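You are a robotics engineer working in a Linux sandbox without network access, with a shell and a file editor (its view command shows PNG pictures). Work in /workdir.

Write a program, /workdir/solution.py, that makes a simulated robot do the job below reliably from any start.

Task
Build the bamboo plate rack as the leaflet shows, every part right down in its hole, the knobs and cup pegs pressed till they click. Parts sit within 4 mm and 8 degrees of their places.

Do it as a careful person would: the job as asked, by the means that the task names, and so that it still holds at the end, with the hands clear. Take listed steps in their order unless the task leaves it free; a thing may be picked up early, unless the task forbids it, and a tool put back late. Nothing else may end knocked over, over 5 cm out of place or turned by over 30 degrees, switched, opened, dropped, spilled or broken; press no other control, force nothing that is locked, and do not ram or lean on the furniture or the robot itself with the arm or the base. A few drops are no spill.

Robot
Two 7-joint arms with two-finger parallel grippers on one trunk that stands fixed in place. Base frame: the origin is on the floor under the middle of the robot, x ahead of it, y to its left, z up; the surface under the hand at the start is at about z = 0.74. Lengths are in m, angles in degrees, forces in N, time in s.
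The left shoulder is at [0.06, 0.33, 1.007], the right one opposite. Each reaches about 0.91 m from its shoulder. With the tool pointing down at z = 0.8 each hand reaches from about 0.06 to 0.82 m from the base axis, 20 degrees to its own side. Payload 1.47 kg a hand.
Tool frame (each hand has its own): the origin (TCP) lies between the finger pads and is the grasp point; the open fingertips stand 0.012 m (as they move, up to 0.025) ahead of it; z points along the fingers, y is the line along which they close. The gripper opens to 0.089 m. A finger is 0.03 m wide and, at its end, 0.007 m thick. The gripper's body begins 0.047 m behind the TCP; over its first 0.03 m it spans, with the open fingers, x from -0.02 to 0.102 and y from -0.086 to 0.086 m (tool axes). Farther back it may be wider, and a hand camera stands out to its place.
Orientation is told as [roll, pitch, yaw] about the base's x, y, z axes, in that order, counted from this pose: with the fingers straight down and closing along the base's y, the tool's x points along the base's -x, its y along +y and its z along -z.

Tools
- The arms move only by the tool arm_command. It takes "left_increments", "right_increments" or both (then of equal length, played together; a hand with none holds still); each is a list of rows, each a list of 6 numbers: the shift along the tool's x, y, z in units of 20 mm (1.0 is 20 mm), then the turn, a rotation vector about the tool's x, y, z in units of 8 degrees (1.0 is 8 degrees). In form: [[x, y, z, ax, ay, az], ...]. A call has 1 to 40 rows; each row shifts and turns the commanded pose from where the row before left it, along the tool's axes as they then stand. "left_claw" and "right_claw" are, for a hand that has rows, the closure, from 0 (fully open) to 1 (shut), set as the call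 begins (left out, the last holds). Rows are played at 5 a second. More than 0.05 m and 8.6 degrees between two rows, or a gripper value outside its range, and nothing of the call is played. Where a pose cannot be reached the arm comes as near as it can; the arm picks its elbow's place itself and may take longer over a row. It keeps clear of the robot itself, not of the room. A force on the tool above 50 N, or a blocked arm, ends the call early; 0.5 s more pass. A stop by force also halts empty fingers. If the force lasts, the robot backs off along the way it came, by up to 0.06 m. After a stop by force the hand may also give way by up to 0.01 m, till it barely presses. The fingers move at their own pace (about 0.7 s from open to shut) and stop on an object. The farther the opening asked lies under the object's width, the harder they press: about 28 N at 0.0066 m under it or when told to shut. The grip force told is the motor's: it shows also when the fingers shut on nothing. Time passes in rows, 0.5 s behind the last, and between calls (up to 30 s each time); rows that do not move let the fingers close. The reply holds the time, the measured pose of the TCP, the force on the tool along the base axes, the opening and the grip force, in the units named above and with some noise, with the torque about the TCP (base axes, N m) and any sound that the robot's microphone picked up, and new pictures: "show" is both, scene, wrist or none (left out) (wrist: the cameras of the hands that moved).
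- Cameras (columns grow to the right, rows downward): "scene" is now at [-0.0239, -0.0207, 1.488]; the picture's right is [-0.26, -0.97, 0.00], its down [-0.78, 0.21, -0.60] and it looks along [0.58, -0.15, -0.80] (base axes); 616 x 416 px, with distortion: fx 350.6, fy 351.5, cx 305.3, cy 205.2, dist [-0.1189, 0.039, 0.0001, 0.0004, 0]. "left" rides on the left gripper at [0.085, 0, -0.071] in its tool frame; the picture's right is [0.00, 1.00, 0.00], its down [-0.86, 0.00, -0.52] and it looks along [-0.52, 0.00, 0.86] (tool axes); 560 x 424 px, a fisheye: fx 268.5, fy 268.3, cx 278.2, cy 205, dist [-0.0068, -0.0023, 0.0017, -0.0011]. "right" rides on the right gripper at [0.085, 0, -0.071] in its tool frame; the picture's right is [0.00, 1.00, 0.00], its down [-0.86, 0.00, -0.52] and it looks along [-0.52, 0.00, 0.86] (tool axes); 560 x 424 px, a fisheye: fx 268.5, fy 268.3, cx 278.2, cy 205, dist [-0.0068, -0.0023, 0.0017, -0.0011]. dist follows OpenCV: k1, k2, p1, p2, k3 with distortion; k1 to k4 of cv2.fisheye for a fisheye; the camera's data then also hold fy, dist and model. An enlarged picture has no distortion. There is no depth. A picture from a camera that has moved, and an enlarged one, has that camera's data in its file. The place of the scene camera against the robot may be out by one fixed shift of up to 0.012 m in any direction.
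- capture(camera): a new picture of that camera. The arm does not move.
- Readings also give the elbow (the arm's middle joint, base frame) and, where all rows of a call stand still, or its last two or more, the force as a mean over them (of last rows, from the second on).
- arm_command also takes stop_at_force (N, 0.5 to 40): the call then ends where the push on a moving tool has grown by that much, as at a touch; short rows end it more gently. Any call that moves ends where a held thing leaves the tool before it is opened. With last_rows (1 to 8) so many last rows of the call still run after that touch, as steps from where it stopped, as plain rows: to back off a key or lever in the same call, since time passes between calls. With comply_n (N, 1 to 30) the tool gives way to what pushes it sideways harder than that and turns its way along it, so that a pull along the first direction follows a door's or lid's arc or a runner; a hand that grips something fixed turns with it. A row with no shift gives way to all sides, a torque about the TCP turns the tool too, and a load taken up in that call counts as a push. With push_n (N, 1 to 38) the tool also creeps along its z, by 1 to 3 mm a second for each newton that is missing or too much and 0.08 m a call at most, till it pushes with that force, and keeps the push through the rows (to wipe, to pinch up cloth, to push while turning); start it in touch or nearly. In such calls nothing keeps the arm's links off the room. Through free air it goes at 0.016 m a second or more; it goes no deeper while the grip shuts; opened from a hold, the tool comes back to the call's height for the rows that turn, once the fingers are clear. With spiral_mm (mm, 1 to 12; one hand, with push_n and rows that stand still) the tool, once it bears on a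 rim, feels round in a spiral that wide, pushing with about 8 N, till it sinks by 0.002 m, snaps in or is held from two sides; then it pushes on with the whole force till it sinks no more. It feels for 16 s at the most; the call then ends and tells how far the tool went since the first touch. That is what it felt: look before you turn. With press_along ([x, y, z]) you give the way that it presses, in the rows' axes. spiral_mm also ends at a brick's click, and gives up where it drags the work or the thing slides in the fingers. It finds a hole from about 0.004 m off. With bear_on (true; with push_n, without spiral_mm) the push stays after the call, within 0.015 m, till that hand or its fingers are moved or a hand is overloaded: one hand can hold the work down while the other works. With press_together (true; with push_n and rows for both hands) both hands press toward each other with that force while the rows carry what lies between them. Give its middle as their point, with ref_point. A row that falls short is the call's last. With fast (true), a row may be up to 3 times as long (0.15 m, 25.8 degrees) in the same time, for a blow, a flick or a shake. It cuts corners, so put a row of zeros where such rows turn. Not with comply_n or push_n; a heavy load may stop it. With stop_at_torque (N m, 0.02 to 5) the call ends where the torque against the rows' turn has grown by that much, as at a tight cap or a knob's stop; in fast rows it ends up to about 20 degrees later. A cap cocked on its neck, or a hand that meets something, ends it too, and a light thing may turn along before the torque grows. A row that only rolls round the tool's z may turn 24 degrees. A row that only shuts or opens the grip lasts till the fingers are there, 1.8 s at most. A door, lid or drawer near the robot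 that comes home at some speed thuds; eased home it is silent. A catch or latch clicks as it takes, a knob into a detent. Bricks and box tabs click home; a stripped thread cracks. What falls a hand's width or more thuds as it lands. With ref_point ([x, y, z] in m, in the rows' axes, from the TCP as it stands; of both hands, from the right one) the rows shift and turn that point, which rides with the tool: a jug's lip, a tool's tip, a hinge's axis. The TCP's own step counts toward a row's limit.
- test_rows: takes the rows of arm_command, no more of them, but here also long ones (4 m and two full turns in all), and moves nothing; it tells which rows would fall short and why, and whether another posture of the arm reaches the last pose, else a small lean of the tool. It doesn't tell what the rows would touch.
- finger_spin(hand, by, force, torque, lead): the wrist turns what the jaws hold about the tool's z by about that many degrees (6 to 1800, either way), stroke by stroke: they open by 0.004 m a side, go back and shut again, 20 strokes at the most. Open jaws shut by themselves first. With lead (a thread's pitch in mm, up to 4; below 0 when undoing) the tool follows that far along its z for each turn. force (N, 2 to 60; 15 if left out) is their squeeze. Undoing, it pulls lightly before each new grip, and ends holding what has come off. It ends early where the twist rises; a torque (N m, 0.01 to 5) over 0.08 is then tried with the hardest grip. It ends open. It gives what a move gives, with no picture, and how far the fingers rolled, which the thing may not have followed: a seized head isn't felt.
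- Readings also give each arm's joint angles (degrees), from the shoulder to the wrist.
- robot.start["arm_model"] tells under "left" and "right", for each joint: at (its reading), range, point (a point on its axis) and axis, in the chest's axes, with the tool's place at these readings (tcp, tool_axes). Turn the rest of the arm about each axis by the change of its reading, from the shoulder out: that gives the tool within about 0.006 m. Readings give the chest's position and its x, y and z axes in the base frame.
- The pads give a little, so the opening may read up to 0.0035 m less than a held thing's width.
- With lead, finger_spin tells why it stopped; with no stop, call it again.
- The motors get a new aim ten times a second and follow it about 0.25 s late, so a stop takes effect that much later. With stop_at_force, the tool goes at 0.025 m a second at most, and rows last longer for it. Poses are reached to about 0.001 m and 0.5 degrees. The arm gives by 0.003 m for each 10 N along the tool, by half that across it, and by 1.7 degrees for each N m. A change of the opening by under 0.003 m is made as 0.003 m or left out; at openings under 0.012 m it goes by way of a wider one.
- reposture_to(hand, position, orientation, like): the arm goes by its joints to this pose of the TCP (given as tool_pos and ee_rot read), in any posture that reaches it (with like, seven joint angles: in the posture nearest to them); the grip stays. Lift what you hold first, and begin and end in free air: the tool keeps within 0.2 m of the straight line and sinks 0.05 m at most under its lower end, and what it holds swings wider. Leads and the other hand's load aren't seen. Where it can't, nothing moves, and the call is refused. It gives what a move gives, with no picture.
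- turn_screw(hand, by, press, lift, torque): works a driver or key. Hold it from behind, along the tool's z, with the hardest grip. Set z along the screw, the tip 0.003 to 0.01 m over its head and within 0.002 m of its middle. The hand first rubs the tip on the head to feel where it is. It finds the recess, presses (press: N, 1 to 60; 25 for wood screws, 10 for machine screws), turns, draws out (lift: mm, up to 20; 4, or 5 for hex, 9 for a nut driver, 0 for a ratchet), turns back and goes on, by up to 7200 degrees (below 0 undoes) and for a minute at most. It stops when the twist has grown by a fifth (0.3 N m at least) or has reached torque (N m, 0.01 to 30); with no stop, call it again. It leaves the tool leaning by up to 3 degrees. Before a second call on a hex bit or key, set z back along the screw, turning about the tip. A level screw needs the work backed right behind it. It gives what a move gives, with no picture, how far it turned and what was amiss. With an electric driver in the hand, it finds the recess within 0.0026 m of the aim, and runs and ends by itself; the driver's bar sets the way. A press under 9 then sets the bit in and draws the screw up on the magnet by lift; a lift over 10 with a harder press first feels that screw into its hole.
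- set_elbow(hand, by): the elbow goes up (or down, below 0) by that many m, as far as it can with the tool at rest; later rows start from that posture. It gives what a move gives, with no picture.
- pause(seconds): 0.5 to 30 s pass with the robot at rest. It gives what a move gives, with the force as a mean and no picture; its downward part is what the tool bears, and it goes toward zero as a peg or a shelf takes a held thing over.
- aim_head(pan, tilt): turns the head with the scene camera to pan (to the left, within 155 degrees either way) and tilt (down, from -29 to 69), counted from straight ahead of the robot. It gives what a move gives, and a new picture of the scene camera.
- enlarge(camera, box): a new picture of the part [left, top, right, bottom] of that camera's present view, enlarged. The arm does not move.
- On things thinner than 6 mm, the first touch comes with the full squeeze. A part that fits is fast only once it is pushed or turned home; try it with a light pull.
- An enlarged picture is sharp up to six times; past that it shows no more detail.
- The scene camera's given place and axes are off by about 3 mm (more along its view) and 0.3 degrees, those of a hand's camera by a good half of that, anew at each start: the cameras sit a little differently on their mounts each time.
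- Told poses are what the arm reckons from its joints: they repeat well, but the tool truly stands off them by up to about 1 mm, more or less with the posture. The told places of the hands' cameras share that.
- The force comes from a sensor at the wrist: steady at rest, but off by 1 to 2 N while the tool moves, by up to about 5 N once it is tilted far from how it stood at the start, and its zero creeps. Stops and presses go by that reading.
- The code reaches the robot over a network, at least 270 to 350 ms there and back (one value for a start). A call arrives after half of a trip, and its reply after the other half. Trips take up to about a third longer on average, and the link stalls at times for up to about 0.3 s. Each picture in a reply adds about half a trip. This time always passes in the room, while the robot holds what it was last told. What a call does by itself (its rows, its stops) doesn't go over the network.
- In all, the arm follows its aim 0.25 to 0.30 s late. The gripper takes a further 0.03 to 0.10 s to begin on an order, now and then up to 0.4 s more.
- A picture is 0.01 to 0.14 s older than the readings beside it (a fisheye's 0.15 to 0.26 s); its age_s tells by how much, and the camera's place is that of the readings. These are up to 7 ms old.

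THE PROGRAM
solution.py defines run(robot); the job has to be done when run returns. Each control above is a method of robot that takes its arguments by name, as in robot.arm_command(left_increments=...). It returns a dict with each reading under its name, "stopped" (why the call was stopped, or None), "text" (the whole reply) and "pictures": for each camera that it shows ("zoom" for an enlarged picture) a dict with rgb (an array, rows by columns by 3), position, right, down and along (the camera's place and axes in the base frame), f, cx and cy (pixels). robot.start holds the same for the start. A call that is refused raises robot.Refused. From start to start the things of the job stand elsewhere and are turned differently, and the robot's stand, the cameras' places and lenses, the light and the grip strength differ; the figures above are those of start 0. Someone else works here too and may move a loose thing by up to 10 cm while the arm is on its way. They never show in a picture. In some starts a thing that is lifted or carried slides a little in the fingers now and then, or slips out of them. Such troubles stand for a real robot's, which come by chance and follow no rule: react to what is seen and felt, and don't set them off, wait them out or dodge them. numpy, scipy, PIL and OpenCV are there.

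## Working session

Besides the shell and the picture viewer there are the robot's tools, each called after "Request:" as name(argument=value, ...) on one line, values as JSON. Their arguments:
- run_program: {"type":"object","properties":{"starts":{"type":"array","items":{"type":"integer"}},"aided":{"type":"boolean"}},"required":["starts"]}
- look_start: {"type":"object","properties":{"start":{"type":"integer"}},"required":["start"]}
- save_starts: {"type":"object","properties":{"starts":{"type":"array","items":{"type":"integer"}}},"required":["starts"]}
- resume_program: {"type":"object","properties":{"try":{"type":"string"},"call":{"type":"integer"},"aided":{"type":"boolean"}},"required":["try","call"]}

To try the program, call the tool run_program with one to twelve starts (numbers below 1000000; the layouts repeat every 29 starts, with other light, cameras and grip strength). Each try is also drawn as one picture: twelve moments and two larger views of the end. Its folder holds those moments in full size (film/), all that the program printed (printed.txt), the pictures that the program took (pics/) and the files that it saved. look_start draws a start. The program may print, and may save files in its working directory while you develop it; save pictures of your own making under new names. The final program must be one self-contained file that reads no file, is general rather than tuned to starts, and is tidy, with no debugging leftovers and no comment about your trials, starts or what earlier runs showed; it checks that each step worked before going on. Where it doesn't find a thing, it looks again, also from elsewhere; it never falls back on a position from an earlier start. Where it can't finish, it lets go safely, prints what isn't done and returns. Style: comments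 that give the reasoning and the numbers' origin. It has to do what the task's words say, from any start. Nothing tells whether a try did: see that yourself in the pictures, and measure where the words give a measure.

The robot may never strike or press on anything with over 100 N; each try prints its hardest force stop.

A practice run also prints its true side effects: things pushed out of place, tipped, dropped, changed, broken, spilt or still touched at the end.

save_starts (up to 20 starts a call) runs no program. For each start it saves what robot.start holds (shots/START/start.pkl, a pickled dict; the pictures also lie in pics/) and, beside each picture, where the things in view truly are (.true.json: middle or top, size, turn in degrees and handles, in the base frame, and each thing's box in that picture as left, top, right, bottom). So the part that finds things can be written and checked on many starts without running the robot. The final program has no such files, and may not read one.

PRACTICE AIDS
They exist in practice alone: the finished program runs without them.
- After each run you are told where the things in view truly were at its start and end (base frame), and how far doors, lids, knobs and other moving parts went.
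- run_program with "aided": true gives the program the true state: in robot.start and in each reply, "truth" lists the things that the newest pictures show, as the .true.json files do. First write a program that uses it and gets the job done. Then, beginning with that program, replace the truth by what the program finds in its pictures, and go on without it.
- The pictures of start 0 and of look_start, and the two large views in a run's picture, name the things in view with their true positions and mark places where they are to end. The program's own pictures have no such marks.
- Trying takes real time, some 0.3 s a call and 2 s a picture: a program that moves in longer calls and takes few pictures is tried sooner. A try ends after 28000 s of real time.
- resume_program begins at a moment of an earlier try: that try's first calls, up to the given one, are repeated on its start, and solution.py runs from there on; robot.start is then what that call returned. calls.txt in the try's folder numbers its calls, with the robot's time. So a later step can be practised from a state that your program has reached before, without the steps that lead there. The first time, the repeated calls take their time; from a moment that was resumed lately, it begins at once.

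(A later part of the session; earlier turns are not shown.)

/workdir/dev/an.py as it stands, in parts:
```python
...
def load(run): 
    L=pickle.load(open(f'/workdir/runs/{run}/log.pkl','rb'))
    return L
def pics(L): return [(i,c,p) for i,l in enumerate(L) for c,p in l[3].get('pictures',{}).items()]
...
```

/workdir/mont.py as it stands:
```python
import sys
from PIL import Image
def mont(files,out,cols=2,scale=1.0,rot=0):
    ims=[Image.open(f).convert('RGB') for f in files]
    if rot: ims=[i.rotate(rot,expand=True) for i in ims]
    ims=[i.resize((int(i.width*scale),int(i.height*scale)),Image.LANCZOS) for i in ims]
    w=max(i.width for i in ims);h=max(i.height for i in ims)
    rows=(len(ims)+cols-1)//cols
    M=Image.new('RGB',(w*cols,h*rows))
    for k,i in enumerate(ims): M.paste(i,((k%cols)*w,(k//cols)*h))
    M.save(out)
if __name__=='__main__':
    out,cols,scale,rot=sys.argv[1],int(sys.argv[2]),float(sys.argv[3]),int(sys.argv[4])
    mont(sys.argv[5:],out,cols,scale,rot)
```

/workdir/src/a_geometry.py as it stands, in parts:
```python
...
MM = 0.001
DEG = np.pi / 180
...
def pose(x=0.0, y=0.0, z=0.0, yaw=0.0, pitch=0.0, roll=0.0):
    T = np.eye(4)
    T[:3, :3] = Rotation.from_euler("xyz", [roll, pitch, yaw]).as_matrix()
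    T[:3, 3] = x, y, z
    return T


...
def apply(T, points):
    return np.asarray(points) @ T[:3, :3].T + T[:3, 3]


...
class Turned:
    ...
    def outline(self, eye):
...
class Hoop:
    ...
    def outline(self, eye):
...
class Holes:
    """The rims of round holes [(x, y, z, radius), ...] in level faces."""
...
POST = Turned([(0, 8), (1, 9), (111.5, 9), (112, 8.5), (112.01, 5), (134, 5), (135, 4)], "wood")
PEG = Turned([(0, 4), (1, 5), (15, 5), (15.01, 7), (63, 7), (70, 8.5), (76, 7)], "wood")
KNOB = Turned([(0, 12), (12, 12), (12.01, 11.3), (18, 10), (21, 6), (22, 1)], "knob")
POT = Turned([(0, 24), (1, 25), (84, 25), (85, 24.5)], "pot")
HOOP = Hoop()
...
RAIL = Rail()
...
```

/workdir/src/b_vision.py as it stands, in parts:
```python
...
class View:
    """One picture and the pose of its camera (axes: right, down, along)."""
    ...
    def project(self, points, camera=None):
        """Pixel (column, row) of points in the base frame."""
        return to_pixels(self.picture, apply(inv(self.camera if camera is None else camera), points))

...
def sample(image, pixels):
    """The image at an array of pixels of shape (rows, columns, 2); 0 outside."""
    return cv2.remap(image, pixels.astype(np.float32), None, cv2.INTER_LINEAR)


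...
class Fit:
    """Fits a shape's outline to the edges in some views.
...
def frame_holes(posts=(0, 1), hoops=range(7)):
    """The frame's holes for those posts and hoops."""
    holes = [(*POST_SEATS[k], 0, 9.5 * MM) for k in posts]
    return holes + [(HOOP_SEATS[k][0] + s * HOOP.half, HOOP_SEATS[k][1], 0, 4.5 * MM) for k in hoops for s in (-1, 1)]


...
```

View /workdir/start0/pics/000_scene.png

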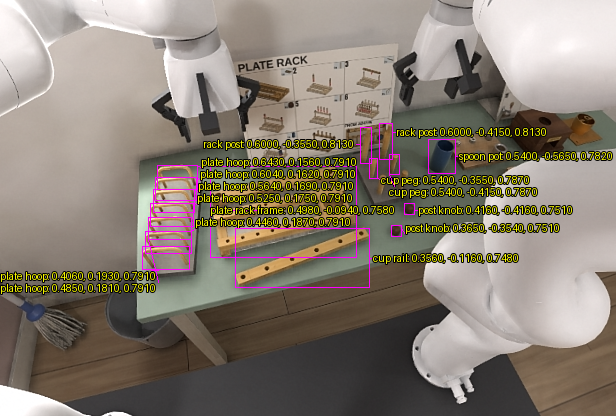

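```bash
cd /workdir && python3 -c "
import sys; sys.path.insert(0,'dev')
from an import *
for run in ['003_start0','004_start0','005_start0','006_start0','007_start0']:
    try: L=load(run)
    except Exception as e: print(run,e); continue
    print(run,[(i,L[i][1],c) for i,c,p in pics(L)])
"; ls v; python3 mont.py v/m.png 2 1 180 start0/pics/000_left.png start0/pics/000_right.png
```

```text
003_start0 [(0, '', 'left'), (1, '', 'zoom'), (2, '', 'zoom'), (3, '', 'zoom'), (4, '', 'left'), (5, '', 'zoom'), (6, '', 'zoom'), (7, '', 'left'), (8, '', 'zoom'), (11, '', 'left'), (12, '', 'zoom'), (14, '', 'right'), (15, '', 'zoom'), (16, '', 'zoom'), (18, '', 'right'), (19, '', 'zoom'), (20, '', 'zoom'), (22, '', 'right'), (23, '', 'right'), (24, '', 'right'), (25, '', 'right'), (26, '', 'right'), (27, '', 'right')]
004_start0 []
005_start0 [(3, '', 'zoom'), (5, '', 'zoom'), (7, '', 'zoom'), (9, '', 'right'), (10, '', 'right'), (11, '', 'zoom'), (12, '', 'right'), (13, '', 'zoom'), (14, '', 'right'), (16, '', 'zoom'), (44, '', 'zoom')]
006_start0 [(3, 'frame', 'zoom'), (5, 'frame', 'zoom'), (7, 'frame', 'zoom'), (9, 'frame', 'zoom'), (11, 'socket', 'zoom')]
007_start0 [(1, 'rail', 'zoom'), (2, '', 'right'), (3, 'pot', 'zoom'), (6, 'frame', 'zoom'), (8, 'frame', 'zoom'), (10, 'frame', 'zoom'), (12, 'frame', 'zoom'), (22, 'hand', 'zoom'), (24, 'hand', 'zoom'), (26, 'hand', 'zoom'), (28, 'hand', 'zoom')]
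a.png
b.png
c.png
```

View /workdir/v/m.png

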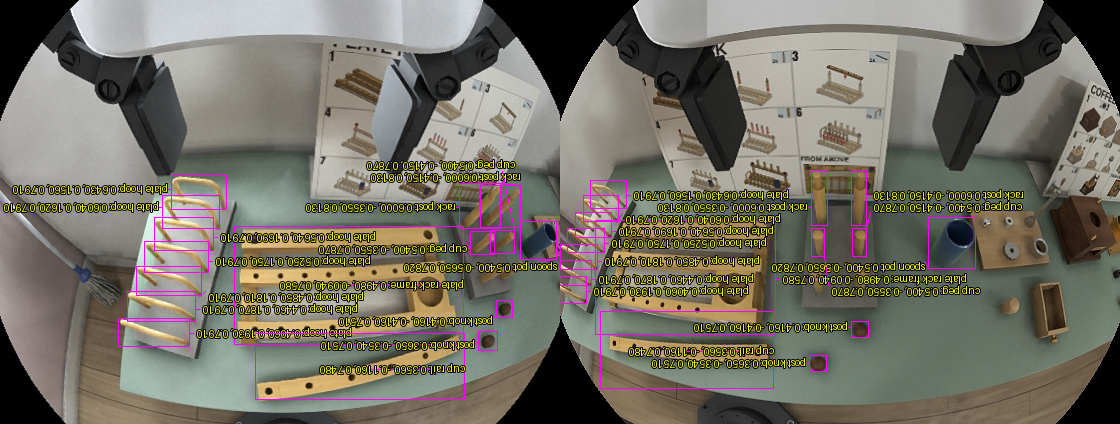

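```bash
cd /workdir && df -h . | tail -1; ls runs/007_start0 runs/007_start0/pics | head -40; head -5 runs/007_start0/calls.txt | cut -c1-200; python3 -c "
import pickle,numpy as np
d=pickle.load(open('shots/0/start.pkl','rb'))
print(d.keys())
for j in d['arm_model']['left']['joints'] if 'joints' in d['arm_model']['left'] else d['arm_model']['left']: print(j)
print({k:v for k,v in d['pictures']['left'].items() if k!='rgb'})
"
cat > dev/t3.py <<'E'
import pickle,json,time,sys
exec(open('/workdir/src/a_geometry.py').read()+open('/workdir/src/b_vision.py').read())
import itertools
ims=[]
for s in range(20):
    d=pickle.load(open(f'/workdir/shots/{s}/start.pkl','rb'))
    T=json.load(open(f'/workdir/shots/{s}/pics/000_scene.true.json'))['things']
    F=[t for t in T if t['name']=='plate rack frame'][0];c=F['centre']
    V=[View(d['pictures'][k]) for k in('scene','right')]
    U,W=np.meshgrid(np.arange(-0.2,0.1,0.004),np.arange(0.02,0.26,0.004))
    G=np.stack([0*U,U,W],-1)
    g=[cv2.GaussianBlur(np.log(v.rgb[...,1]+20),(0,0),1.0) for v in V];g=[a-cv2.GaussianBlur(a,(0,0),4) for a in g];g=[np.tanh(a/0.05) for a in g]
    def sc(p):
        P=apply(pose(c[0]+p[0],c[1],0.74,p[1]*DEG,p[2]*DEG),G)
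        a,b=[sample(i,v.project(P)) for i,v in zip(g,V)]
        return (a*b).mean()/np.sqrt((a*a).mean()*(b*b).mean())
    C=list(itertools.product(np.arange(0.09,0.24,0.006),np.arange(-16,17,2),np.arange(4,24,2)))
    S=[sc(p) for p in C];p=C[int(np.argmax(S))]
    print(s,np.round(p,3),round(max(S),2),'psi',F['yaw']+90,c[:2])
    U,W=np.meshgrid(np.arange(0.3,-0.45,-0.002),np.arange(0.4,-0.03,-0.002))
    P=apply(pose(c[0]+p[0],c[1],0.74,p[1]*DEG,p[2]*DEG),np.stack([0*U,U,W],-1))
    im=sample(V[0].rgb,V[0].project(P));im[::25,::3]=(255,0,0);im[::3,::25]=(255,0,0);ims.append(im)
cv2.imwrite('/workdir/v/a.png',np.vstack([np.hstack(ims[i:i+4]) for i in range(0,20,4)])[...,::-1])
E
python3 dev/t3.py
```

```text
/dev/vda        252G  1.5G   80G   2% /
runs/007_start0:
calls.txt
film
film.png
log.pkl
pics
printed.txt
solution.py

runs/007_start0/pics:
020_zoom.json
020_zoom.png
021_right.json
021_right.png
023_zoom.json
023_zoom.png
027_zoom.json
027_zoom.png
029_zoom.json
029_zoom.png
032_zoom.json
032_zoom.png
034_zoom.json
034_zoom.png
048_zoom.json
048_zoom.png
050_zoom.json
050_zoom.png
053_zoom.json
053_zoom.png
055_zoom.json
055_zoom.png
1 1.8 s reposture_to
2 8.7 s reposture_to
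3 11.2 s arm_command
4 11.5 s enlarge
5 14.9 s arm_command
dict_keys(['stopped', 'text', 'time_s', 'left_tool_pos', 'left_ee_rot', 'left_force', 'left_moment', 'left_width', 'left_gripper_force', 'left_joint angles', 'left_elbow', 'right_tool_pos', 'right_ee_rot', 'right_force', 'right_moment', 'right_width', 'right_gripper_force', 'right_joint angles', 'right_elbow', 'chest position', 'chest axes', 'head pan, tilt', 'pictures', 'arm_model'])
at
range
point
axis
slides
tcp
tool_axes
{'position': array([0.3782, 0.0144, 1.1528]), 'right': array([-6.e-04,  1.e+00, -2.e-04]), 'down': array([8.564e-01, 6.000e-04, 5.165e-01]), 'along': array([ 5.165e-01,  1.000e-04, -8.564e-01]), 'f': 268.5, 'cx': 278.2, 'cy': 205.0, 'fy': 268.3, 'dist': array([-0.0068, -0.0023,  0.0017, -0.0011]), 'model': 'fisheye', 'age_s': 0.243}
0 [ 0.162 -8.    10.   ] 0.37 psi 1.0 [0.498, -0.094]
1 [ 0.102 -8.     4.   ] 0.16 psi 3.0 [0.474, -0.018]
2 [ 0.12 -2.   14.  ] 0.25 psi 0.0 [0.546, -0.121]
3 [ 0.174  0.    14.   ] 0.33 psi -4.0 [0.55, -0.032]
4 [ 0.12  2.   22.  ] 0.29 psi 7.0 [0.526, -0.104]
5 [  0.09 -14.     4.  ] 0.11 psi 5.0 [0.543, -0.031]
6 [ 0.234  2.    16.   ] 0.09 psi -6.0 [0.541, -0.033]
7 [0.09 6.   4.  ] 0.3 psi -3.0 [0.594, 0.024]
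8 [ 0.144  0.    14.   ] 0.36 psi 4.0 [0.502, -0.004]
9 [  0.18 -14.     8.  ] 0.15 psi 4.0 [0.449, -0.003]
10 [ 0.102 16.    14.   ] 0.3 psi 3.0 [0.575, 0.015]
11 [ 0.12  4.   14.  ] 0.27 psi -3.0 [0.537, -0.017]
12 [  0.15 -12.    12.  ] 0.13 psi 4.0 [0.502, -0.093]
13 [ 0.168  4.    12.   ] 0.28 psi -8.0 [0.59, -0.026]
14 [  0.096 -16.      8.   ] 0.14 psi -7.0 [0.564, -0.098]
15 [ 0.174  0.    12.   ] 0.43 psi -6.0 [0.51, 0.028]
16 [ 0.132  0.    14.   ] 0.47 psi 13.0 [0.483, -0.003]
17 [  0.198 -16.      6.   ] 0.11 psi 10.0 [0.533, -0.056]
18 [ 0.096 14.    10.   ] 0.15 psi 1.0 [0.512, -0.033]
19 [ 0.12 10.   16.  ] 0.35 psi 6.0 [0.501, 0.045][ WARN:0@51.716] global loadsave.cpp:1063 imwrite_ Unsupported depth image for selected encoder is fallbacked to CV_8U.
```

View /workdir/v/a.png

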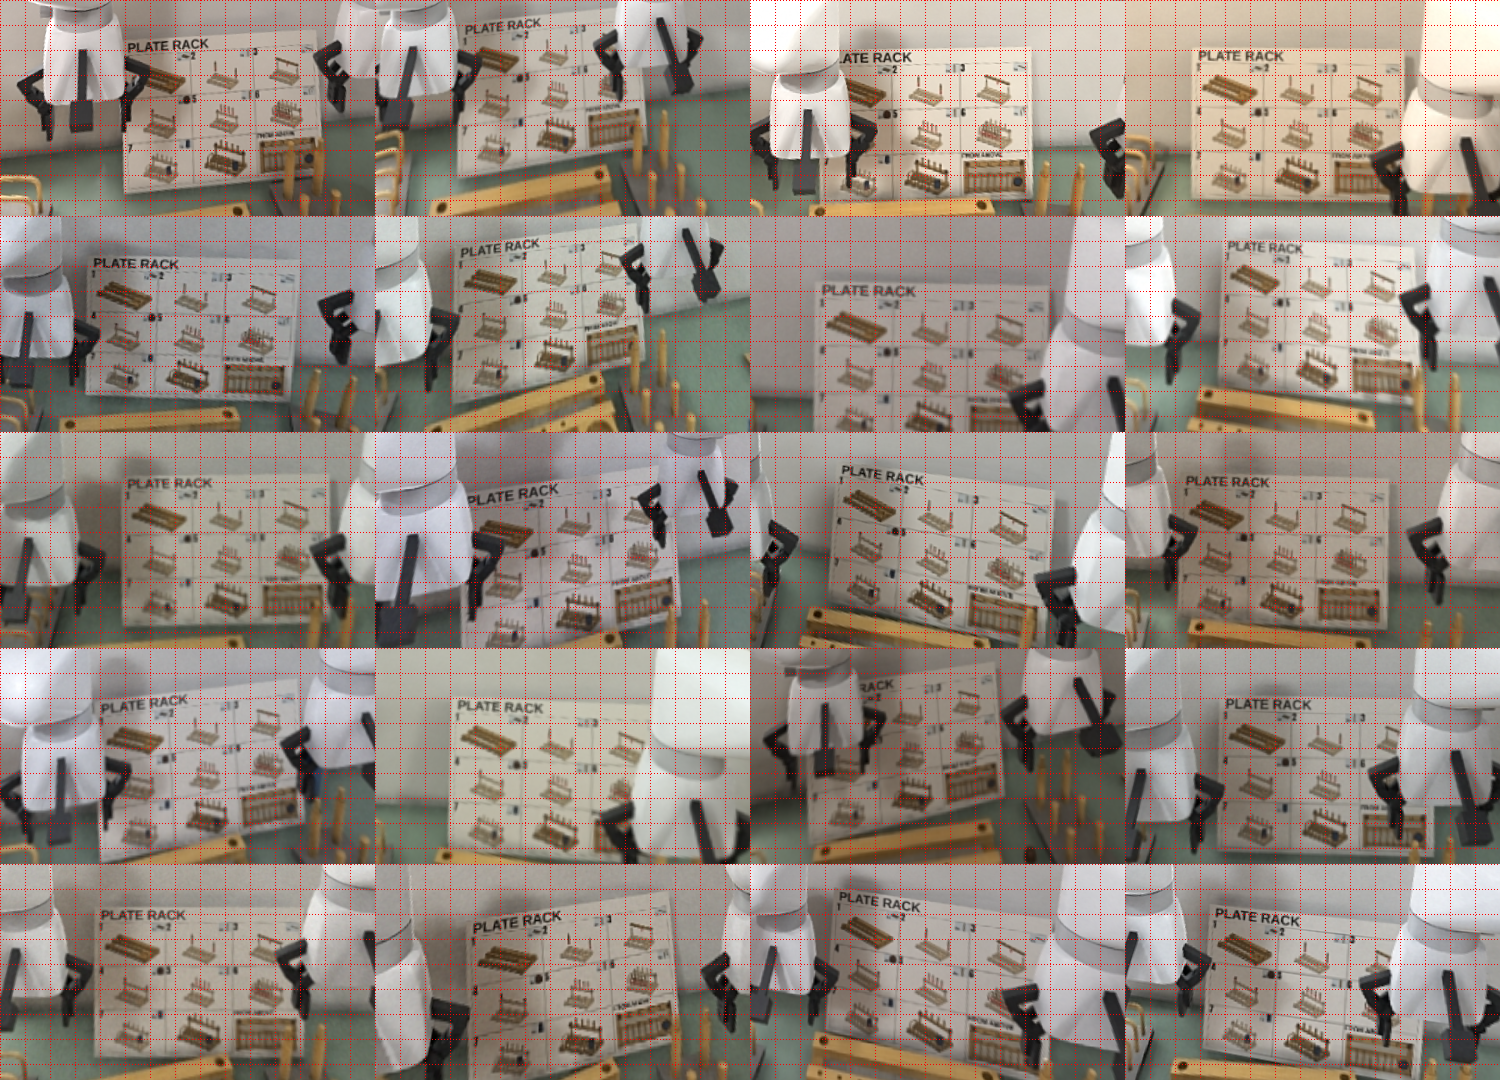

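```bash
cd /workdir && cat > dev/dbg.py <<'E'
def overlay(fit,view=None,scale=1):
    view=view or fit.views[0]
    im=np.clip(view.rgb,0,255).astype(np.uint8).copy()
    im=cv2.resize(im,None,fx=scale,fy=scale,interpolation=cv2.INTER_CUBIC) if scale!=1 else im
    _,px,_,_=fit.outline(view)
    for u,v in (px+0.5)*scale-0.5: cv2.circle(im,(int(round(u*16)),int(round(v*16))),12,(255,0,0),-1,cv2.LINE_AA,4)
    for vw,_,m,_ in fit.matches:
        if vw is view:
            for u,v in (m+0.5)*scale-0.5: cv2.circle(im,(int(round(u*16)),int(round(v*16))),12,(0,255,255),-1,cv2.LINE_AA,4)
    return im
def fmt(c): return '[%.2f %.2f %.2f | %.2f %.2f %.2f]'%(*(c[:3]/MM),*(c[3:]/DEG))
def sheet(ims,cols,size=560):
    out=[]
    for im in ims:
        k=size/max(im.shape[:2]);im=cv2.resize(im,None,fx=k,fy=k,interpolation=cv2.INTER_AREA) if k!=1 else im
        o=np.zeros((size,size,3),np.uint8);o[:im.shape[0],:im.shape[1]]=im[:size,:size];out.append(o)
    while len(out)%cols: out.append(np.zeros((size,size,3),np.uint8))
    return np.vstack([np.hstack(out[i:i+cols]) for i in range(0,len(out),cols)])
E
cat > dev/t4.py <<'E'
import pickle,json,time,sys
exec(open('/workdir/src/a_geometry.py').read()+open('/workdir/src/b_vision.py').read()+open('/workdir/dev/dbg.py').read())
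def P(run,i):
    L=pickle.load(open(f'/workdir/runs/{run}_start0/log.pkl','rb'));return View(list(L[i][3]['pictures'].values())[0])
ims=[]
for run,idx in (('003',[5,6,8,12,15,16,19,20]),('005',[3,5,7,11,13,16,44]),('007',[3])):
    for i in idx: 
        im=P(run,i).rgb.astype(np.uint8)[::-1,::-1].copy();cv2.putText(im,run+':%d'%i,(5,30),0,1,(255,0,0),2);ims.append(im)
cv2.imwrite('/workdir/v/a.png',sheet(ims,4,350)[...,::-1])
E
python3 dev/t4.py
```

```text
(no output)
```

View /workdir/v/a.png

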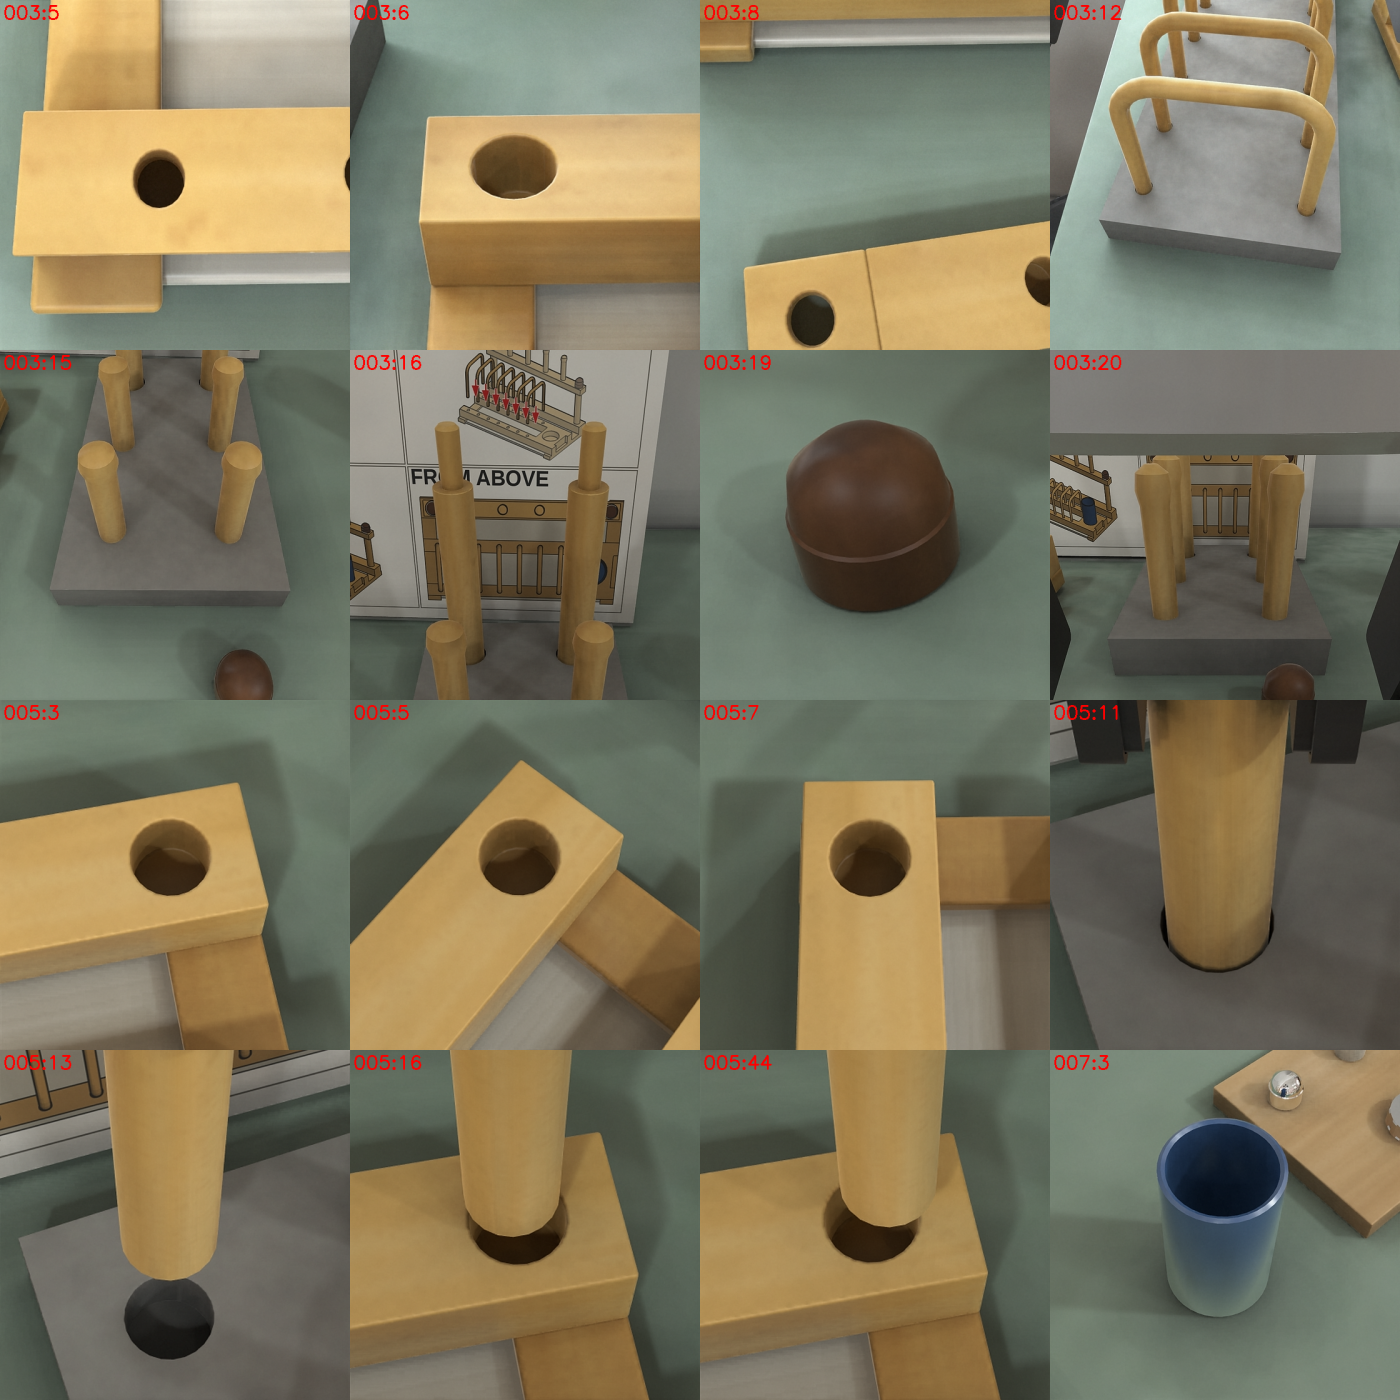

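```bash
cd /workdir && cat > dev/t4.py <<'E'
import pickle,json,time,sys
exec(open('/workdir/src/a_geometry.py').read()+open('/workdir/src/b_vision.py').read()+open('/workdir/dev/dbg.py').read())
def P(run,i):
    L=pickle.load(open(f'/workdir/runs/{run}_start0/log.pkl','rb'));return View(list(L[i][3]['pictures'].values())[0])
ims=[]
def go(name,v,shape,g,floor=0,scan={0:8*MM,1:8*MM},sig=(5*MM,5*MM,0.3*MM,0.3*DEG,0.3*DEG,0)):
    t=time.time();f=Fit([v],shape,g,sig,scan,hidden=lambda e,p:p[:,2]<floor)
    print(name,fmt(f.change),'sp',fmt(f.spread),'sup %.2f'%f.support,'%.2fs'%(time.time()-t));ims.append(overlay(f)[::-1,::-1])
s6=(5*MM,5*MM,0.3*MM,0.3*DEG,0.3*DEG,5*DEG)
go('hoop',P('003',12),HOOP,pose(.406,.193,.744,81*DEG),.762,{0:8*MM,1:8*MM,5:4*DEG},s6)
go('peg',P('003',15),PEG,pose(.48,-.355,.749),.766)
go('post',P('003',16),POST,pose(.6,-.355,.746),.79)
go('knob',P('003',19),KNOB,pose(.365,-.354,.74))
go('pot',P('007',3),POT,pose(.54,-.565,.74))
go('frame',P('007',6),Holes(frame_holes()),pose(.498,-.094,.776,1*DEG),0,{0:8*MM,1:8*MM,5:3*DEG},s6)
go('rail',P('007',1),Holes(RAIL.post_holes+RAIL.peg_holes),pose(.356,-.116,.74,8*DEG),0,{0:8*MM,1:8*MM,5:3*DEG},s6)
go('post2',P('005',11),POST,pose(.6,-.415,.746),.766)
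go('post3',P('005',16),POST,pose(.572,-.243,.781),.0,{0:8*MM,1:8*MM,2:5*MM},(5*MM,5*MM,5*MM,0.3*DEG,0.3*DEG,0))
cv2.imwrite('/workdir/v/a.png',sheet(ims,3,500)[...,::-1])
E
python3 dev/t4.py
```

```text
hoop [1.71 1.35 -1.02 | -0.44 -0.42 -0.28] sp [0.18 0.08 0.15 | 0.09 0.17 0.16] sup 0.69 0.27s
peg [0.98 1.06 0.42 | -0.11 0.14 -0.00] sp [0.40 0.16 0.26 | 0.14 0.28 0.00] sup 0.95 0.03s
post [5.21 1.31 0.32 | -0.15 0.10 -0.00] sp [0.75 0.15 0.21 | 0.07 0.29 0.00] sup 0.73 0.04s
knob [1.81 1.01 1.38 | 0.03 0.03 -0.00] sp [0.15 0.06 0.14 | 0.27 0.28 0.00] sup 0.82 0.04s
pot [2.03 -1.37 0.81 | 1.07 0.57 -0.00] sp [0.09 0.08 0.22 | 0.11 0.10 0.00] sup 0.80 0.04s
frame [1.14 0.68 -0.13 | -0.17 0.27 -0.27] sp [0.07 0.09 0.17 | 0.08 0.13 0.04] sup 0.59 0.13s
rail [1.48 0.01 0.10 | -0.03 0.01 -0.56] sp [0.21 0.19 0.27 | 0.26 0.30 0.12] sup 0.54 0.02s
post2 [0.00 0.00 0.00 | 0.00 0.00 0.00] sp [5.00 5.00 0.30 | 0.30 0.30 0.00] sup 0.00 0.03s
post3 [0.47 0.32 -4.24 | -0.84 0.25 -0.00] sp [0.43 0.08 1.02 | 0.10 0.29 0.00] sup 0.73 0.11s
```

View /workdir/v/a.png

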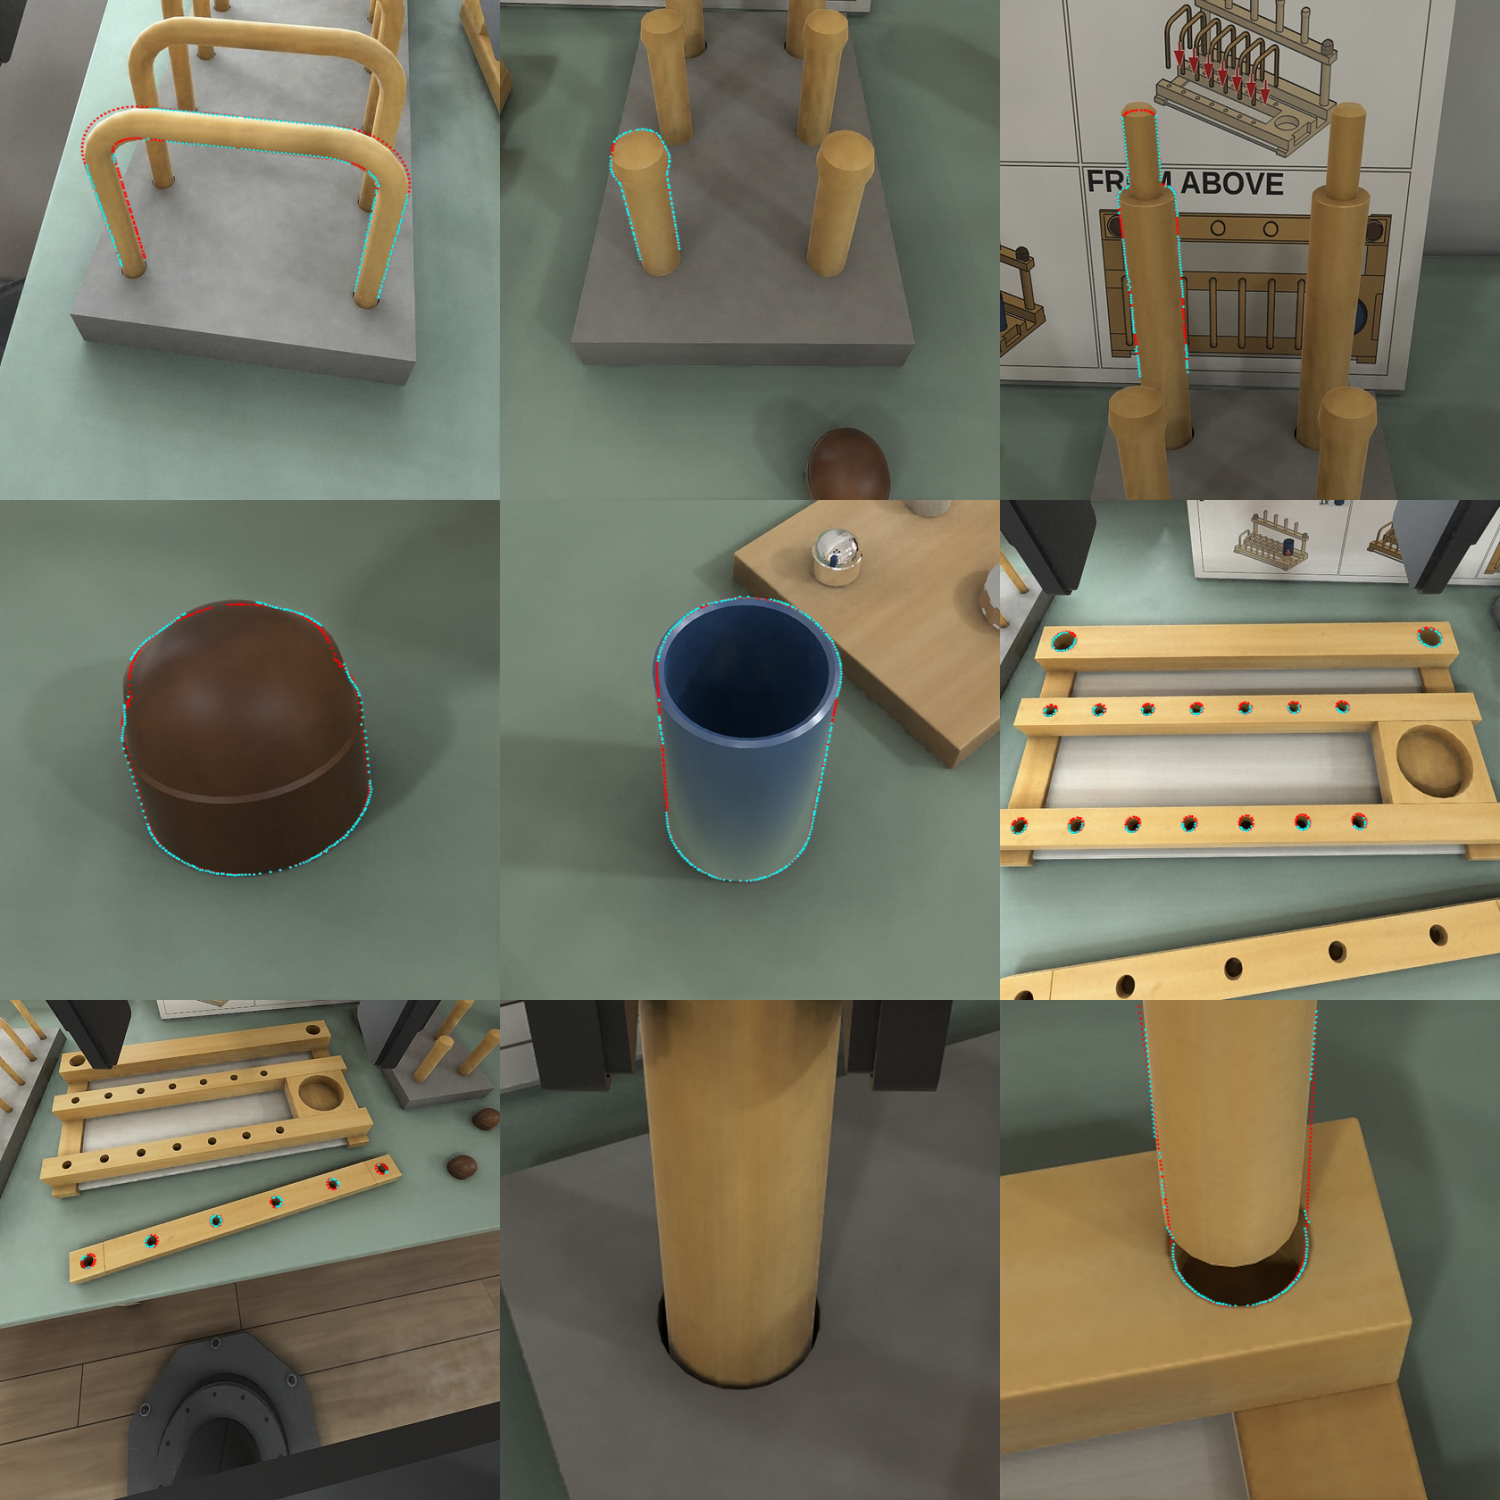

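```bash
cd /workdir && cat > dev/t5.py <<'E'
import pickle,json,time,sys
exec(open('/workdir/src/a_geometry.py').read()+open('/workdir/src/b_vision.py').read()+open('/workdir/dev/dbg.py').read())
def P(run,i):
    L=pickle.load(open(f'/workdir/runs/{run}_start0/log.pkl','rb'));return View(list(L[i][3]['pictures'].values())[0])
s6=(5*MM,5*MM,0.3*MM,0.3*DEG,0.3*DEG,5*DEG)
v=P('003',12);f=Fit([v],HOOP,pose(.406,.193,.744,81*DEG),s6,{0:8*MM,1:8*MM,5:4*DEG},hidden=lambda e,p:p[:,2]<.762)
im=overlay(f,scale=3)[::-1,::-1][280:700,200:1500]
v=P('007',6);f=Fit([v],Holes(frame_holes()),pose(.498,-.094,.776,1*DEG),s6,{0:8*MM,1:8*MM,5:3*DEG})
o=overlay(f,scale=6);raw=cv2.resize(v.rgb.astype(np.uint8),None,fx=6,fy=6,interpolation=cv2.INTER_CUBIC)
t=[];t2=[]
for h in frame_holes()[:2]+frame_holes()[4:12]:
    u,w=((v.project(apply(f.pose,np.array(h[:3])))+0.5)*6).astype(int);t.append(cv2.resize(o[w-100:w+100,u-100:u+100][::-1,::-1],(260,260)));t2.append(cv2.resize(raw[w-100:w+100,u-100:u+100][::-1,::-1],(260,260)))
cv2.imwrite('/workdir/v/a.png',np.vstack([im,np.hstack(t[:5]),np.hstack(t2[:5]),np.hstack(t[5:])])[...,::-1])
E
python3 dev/t5.py
```

```text
(no output)
```

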